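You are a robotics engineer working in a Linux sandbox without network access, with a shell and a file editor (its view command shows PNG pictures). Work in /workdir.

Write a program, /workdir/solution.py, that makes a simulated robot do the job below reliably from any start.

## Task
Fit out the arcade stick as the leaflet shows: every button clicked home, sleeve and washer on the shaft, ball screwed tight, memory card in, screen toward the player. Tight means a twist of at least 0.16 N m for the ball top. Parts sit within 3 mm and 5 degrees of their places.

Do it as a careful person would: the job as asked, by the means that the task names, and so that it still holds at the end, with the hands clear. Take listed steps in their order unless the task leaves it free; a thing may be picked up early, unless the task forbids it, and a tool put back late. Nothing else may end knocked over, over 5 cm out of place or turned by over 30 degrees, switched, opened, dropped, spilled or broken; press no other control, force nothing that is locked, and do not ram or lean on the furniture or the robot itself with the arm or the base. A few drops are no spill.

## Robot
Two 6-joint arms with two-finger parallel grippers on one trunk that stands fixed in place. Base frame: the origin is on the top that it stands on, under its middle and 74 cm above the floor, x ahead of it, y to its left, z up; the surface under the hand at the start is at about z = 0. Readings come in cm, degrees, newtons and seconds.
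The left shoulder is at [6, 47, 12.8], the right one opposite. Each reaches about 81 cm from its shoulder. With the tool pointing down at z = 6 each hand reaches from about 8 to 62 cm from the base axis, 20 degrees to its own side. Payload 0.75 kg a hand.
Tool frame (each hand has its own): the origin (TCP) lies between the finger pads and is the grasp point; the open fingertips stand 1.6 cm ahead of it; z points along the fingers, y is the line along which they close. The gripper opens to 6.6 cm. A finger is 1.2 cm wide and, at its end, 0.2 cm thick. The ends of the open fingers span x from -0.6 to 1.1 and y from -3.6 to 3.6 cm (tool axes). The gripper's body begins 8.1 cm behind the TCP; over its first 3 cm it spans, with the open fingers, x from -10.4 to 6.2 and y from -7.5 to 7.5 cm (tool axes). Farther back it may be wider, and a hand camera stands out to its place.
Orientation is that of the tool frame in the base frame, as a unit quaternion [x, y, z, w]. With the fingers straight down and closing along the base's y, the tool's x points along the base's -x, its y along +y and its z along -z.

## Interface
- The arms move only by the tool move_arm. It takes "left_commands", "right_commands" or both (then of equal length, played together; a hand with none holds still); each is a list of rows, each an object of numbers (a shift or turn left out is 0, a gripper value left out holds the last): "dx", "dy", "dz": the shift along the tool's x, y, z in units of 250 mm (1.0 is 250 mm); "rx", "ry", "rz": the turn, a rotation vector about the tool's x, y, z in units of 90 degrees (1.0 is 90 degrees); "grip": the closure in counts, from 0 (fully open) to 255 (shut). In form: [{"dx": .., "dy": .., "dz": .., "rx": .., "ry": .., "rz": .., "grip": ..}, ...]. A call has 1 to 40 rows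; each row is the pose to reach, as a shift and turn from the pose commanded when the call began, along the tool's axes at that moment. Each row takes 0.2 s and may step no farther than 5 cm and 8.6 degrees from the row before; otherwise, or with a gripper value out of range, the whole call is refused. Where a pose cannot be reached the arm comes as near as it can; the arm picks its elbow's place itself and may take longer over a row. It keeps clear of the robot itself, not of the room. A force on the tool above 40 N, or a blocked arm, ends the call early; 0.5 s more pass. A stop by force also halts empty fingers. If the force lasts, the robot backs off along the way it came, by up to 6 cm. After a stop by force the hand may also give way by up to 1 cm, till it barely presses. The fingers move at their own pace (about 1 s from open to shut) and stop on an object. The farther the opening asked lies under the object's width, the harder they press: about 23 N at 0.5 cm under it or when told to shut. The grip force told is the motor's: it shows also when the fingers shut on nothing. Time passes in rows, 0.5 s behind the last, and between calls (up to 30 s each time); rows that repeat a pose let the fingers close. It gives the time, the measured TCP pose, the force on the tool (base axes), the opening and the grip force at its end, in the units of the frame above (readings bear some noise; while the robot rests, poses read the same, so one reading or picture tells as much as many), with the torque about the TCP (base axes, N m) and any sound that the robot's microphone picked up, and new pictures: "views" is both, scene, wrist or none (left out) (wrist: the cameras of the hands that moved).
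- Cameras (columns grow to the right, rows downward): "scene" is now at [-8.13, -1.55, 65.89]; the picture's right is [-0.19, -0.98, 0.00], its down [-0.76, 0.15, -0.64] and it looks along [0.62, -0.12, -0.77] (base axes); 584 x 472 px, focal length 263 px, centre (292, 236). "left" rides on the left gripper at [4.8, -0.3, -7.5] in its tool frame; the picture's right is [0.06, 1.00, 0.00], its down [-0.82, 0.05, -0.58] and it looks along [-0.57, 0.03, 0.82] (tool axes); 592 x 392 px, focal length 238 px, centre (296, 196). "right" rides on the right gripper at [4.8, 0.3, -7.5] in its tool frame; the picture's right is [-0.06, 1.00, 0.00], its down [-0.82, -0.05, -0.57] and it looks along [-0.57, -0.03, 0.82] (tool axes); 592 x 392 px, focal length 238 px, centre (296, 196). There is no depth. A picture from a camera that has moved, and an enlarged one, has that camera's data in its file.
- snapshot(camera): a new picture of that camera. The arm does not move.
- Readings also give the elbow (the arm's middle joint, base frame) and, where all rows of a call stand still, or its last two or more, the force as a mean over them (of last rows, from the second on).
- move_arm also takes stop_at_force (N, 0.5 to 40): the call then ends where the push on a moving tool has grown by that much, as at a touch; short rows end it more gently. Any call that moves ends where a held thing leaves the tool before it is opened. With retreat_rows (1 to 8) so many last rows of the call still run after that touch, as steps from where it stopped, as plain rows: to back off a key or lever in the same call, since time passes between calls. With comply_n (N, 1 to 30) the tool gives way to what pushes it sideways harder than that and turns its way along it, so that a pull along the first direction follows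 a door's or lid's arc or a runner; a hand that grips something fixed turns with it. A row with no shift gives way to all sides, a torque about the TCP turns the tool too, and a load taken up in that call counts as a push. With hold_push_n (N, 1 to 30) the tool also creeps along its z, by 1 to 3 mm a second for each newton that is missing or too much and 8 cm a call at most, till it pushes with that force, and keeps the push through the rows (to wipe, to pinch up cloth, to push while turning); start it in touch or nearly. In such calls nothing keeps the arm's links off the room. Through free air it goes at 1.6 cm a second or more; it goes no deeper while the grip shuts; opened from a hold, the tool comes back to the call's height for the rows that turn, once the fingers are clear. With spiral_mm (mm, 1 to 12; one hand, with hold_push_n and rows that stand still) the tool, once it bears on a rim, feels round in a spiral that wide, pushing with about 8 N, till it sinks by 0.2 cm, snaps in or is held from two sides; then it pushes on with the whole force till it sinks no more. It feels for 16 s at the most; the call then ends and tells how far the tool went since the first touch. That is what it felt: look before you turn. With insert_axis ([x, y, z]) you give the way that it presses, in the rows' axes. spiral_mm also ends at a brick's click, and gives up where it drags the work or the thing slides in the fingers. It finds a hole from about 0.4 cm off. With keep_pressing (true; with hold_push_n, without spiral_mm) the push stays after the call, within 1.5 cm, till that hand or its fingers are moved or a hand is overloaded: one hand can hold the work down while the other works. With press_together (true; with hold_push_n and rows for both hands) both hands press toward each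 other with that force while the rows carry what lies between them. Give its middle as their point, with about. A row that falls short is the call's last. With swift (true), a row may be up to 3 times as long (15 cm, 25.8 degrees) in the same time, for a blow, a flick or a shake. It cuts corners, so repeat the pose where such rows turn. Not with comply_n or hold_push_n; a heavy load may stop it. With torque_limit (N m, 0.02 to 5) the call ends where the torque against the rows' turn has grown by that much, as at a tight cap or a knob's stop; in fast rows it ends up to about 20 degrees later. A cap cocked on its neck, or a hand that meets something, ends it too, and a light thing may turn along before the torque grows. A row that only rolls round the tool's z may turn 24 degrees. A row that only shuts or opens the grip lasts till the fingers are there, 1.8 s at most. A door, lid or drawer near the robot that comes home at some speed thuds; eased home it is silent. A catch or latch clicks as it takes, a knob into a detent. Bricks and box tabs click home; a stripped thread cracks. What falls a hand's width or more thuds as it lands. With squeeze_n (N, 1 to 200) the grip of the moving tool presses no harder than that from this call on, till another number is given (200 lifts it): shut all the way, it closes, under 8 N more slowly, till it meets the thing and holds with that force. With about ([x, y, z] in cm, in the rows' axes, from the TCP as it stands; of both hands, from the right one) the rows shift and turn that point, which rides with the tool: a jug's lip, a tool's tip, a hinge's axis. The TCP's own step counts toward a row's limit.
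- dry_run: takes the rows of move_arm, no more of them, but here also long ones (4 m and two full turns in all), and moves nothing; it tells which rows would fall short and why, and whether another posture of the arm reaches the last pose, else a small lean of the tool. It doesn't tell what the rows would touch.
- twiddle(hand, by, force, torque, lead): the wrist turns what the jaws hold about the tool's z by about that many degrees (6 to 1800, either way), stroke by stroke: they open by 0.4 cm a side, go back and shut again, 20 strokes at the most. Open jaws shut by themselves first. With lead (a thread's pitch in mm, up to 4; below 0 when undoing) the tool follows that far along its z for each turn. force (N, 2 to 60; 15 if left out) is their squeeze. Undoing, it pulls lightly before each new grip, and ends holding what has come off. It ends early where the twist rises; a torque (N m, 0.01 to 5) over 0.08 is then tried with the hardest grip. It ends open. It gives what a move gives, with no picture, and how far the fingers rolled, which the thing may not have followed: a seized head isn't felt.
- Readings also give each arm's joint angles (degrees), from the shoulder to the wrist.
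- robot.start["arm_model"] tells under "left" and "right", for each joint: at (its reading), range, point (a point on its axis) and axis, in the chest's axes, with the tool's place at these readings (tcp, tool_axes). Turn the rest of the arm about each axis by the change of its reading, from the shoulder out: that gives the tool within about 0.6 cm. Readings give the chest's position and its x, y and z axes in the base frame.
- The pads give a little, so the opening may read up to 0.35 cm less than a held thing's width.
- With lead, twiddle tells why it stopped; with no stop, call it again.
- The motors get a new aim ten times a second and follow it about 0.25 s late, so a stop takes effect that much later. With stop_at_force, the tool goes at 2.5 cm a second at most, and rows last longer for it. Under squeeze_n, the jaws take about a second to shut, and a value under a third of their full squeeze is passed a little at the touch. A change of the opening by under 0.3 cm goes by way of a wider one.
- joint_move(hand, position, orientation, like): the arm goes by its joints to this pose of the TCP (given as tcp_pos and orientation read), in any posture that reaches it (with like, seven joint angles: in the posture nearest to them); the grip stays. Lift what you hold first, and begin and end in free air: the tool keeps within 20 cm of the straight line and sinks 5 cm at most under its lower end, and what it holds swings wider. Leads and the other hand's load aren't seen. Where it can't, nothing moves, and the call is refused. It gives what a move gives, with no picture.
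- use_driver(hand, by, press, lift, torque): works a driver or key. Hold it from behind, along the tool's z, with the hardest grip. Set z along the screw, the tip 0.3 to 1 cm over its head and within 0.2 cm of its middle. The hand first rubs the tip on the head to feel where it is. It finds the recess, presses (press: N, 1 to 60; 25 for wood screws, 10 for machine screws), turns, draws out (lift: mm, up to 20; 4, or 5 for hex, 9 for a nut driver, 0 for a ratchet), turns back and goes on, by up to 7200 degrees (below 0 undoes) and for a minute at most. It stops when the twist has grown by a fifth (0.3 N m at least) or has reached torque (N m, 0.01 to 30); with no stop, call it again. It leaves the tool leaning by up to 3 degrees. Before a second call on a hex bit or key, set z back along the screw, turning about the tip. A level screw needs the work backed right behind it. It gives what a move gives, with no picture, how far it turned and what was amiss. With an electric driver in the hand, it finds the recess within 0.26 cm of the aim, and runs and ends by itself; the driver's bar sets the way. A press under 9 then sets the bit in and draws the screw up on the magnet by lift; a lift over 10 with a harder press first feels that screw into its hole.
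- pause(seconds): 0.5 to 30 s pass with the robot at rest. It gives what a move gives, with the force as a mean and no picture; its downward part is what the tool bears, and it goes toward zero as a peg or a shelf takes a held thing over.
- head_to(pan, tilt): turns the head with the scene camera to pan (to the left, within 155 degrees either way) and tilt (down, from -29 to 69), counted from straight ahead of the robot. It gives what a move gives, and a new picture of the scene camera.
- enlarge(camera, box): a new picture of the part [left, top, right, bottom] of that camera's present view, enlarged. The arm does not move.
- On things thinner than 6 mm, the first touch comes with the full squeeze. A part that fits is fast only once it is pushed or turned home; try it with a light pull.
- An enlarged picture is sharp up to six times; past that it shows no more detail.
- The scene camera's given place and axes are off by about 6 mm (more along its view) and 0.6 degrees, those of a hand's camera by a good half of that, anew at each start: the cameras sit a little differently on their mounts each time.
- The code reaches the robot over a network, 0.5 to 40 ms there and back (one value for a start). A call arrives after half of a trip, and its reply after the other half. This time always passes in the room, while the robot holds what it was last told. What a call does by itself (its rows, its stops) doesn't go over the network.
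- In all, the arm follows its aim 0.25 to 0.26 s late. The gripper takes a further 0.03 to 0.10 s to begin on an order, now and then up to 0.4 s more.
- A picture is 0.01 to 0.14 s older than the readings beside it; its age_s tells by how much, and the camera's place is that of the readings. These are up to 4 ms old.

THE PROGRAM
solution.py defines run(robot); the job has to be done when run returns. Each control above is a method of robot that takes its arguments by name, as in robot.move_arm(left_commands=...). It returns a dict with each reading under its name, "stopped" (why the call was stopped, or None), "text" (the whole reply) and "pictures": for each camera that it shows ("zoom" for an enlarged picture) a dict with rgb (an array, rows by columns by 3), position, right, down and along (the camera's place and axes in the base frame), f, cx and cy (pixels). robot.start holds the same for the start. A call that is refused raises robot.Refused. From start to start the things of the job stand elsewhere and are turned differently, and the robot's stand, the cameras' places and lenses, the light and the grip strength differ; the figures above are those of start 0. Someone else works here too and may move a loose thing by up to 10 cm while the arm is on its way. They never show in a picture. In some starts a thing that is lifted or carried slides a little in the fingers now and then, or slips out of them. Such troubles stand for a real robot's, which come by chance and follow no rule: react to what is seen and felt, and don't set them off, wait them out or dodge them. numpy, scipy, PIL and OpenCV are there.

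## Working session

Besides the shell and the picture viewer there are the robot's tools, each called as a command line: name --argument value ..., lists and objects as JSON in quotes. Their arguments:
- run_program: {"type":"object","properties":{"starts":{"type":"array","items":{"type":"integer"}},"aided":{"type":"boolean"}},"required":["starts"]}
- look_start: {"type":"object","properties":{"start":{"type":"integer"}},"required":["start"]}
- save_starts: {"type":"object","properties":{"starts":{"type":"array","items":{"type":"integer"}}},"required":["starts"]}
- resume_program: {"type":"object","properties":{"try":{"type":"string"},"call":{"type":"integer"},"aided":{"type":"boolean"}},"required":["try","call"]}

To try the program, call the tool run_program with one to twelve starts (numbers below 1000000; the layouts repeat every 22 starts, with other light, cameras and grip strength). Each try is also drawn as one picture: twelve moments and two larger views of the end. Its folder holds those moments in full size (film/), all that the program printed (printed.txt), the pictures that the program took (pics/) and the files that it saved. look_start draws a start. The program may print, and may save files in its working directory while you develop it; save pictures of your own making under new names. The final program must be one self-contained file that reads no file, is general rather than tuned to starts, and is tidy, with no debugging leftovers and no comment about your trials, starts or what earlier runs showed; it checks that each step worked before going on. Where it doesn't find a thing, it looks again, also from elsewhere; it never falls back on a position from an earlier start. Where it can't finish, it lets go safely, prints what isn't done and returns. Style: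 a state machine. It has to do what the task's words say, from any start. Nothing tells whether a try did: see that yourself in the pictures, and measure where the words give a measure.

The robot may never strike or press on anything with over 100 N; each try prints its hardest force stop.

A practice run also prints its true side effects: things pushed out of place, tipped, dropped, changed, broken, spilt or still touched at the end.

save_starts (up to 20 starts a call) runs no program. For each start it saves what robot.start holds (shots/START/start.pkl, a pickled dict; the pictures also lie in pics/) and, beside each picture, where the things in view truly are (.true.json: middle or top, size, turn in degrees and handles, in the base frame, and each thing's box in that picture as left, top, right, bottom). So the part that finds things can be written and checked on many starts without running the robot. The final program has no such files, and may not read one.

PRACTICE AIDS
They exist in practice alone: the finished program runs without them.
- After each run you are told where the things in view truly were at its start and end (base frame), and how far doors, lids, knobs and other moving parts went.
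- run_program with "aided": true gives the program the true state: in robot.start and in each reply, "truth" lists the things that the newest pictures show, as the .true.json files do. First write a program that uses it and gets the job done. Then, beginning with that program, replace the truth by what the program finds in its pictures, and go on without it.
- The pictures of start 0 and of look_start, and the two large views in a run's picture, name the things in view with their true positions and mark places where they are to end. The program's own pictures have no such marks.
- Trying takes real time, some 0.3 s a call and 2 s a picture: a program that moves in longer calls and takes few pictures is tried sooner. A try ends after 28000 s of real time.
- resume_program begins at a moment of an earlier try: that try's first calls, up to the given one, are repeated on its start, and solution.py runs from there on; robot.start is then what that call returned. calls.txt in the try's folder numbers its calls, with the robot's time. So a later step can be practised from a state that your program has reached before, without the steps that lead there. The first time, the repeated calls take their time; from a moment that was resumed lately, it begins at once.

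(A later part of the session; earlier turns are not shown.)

View /tmp/ball185.png

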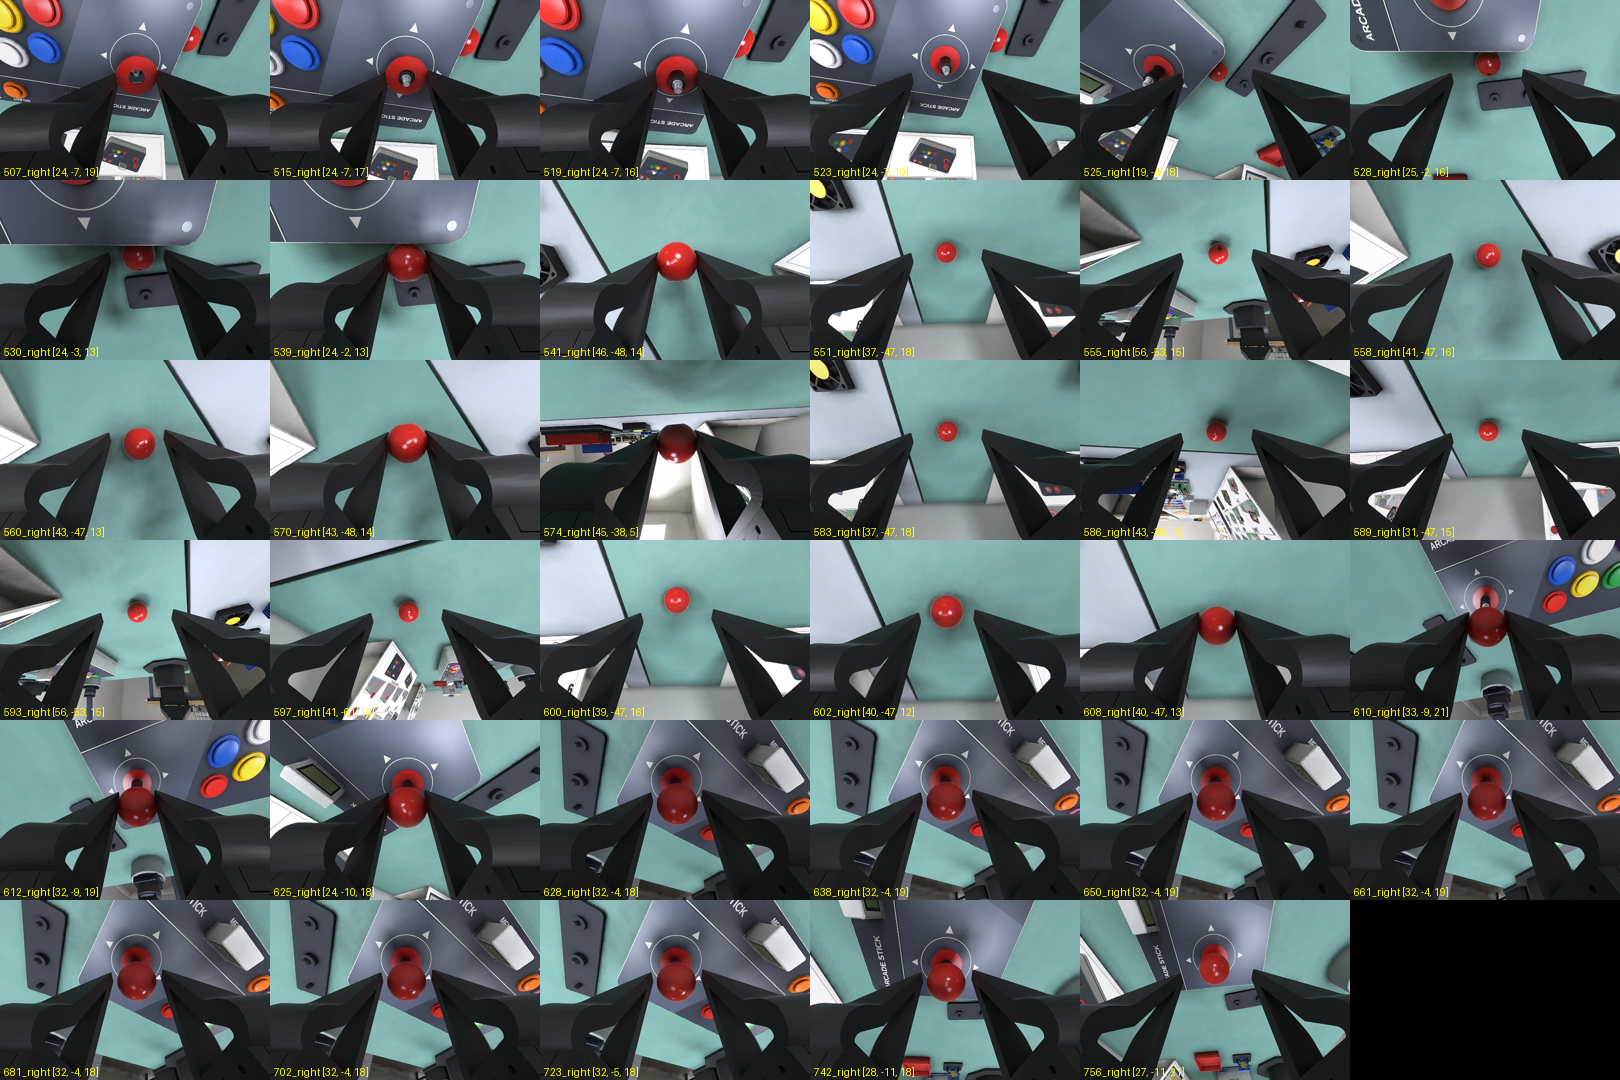

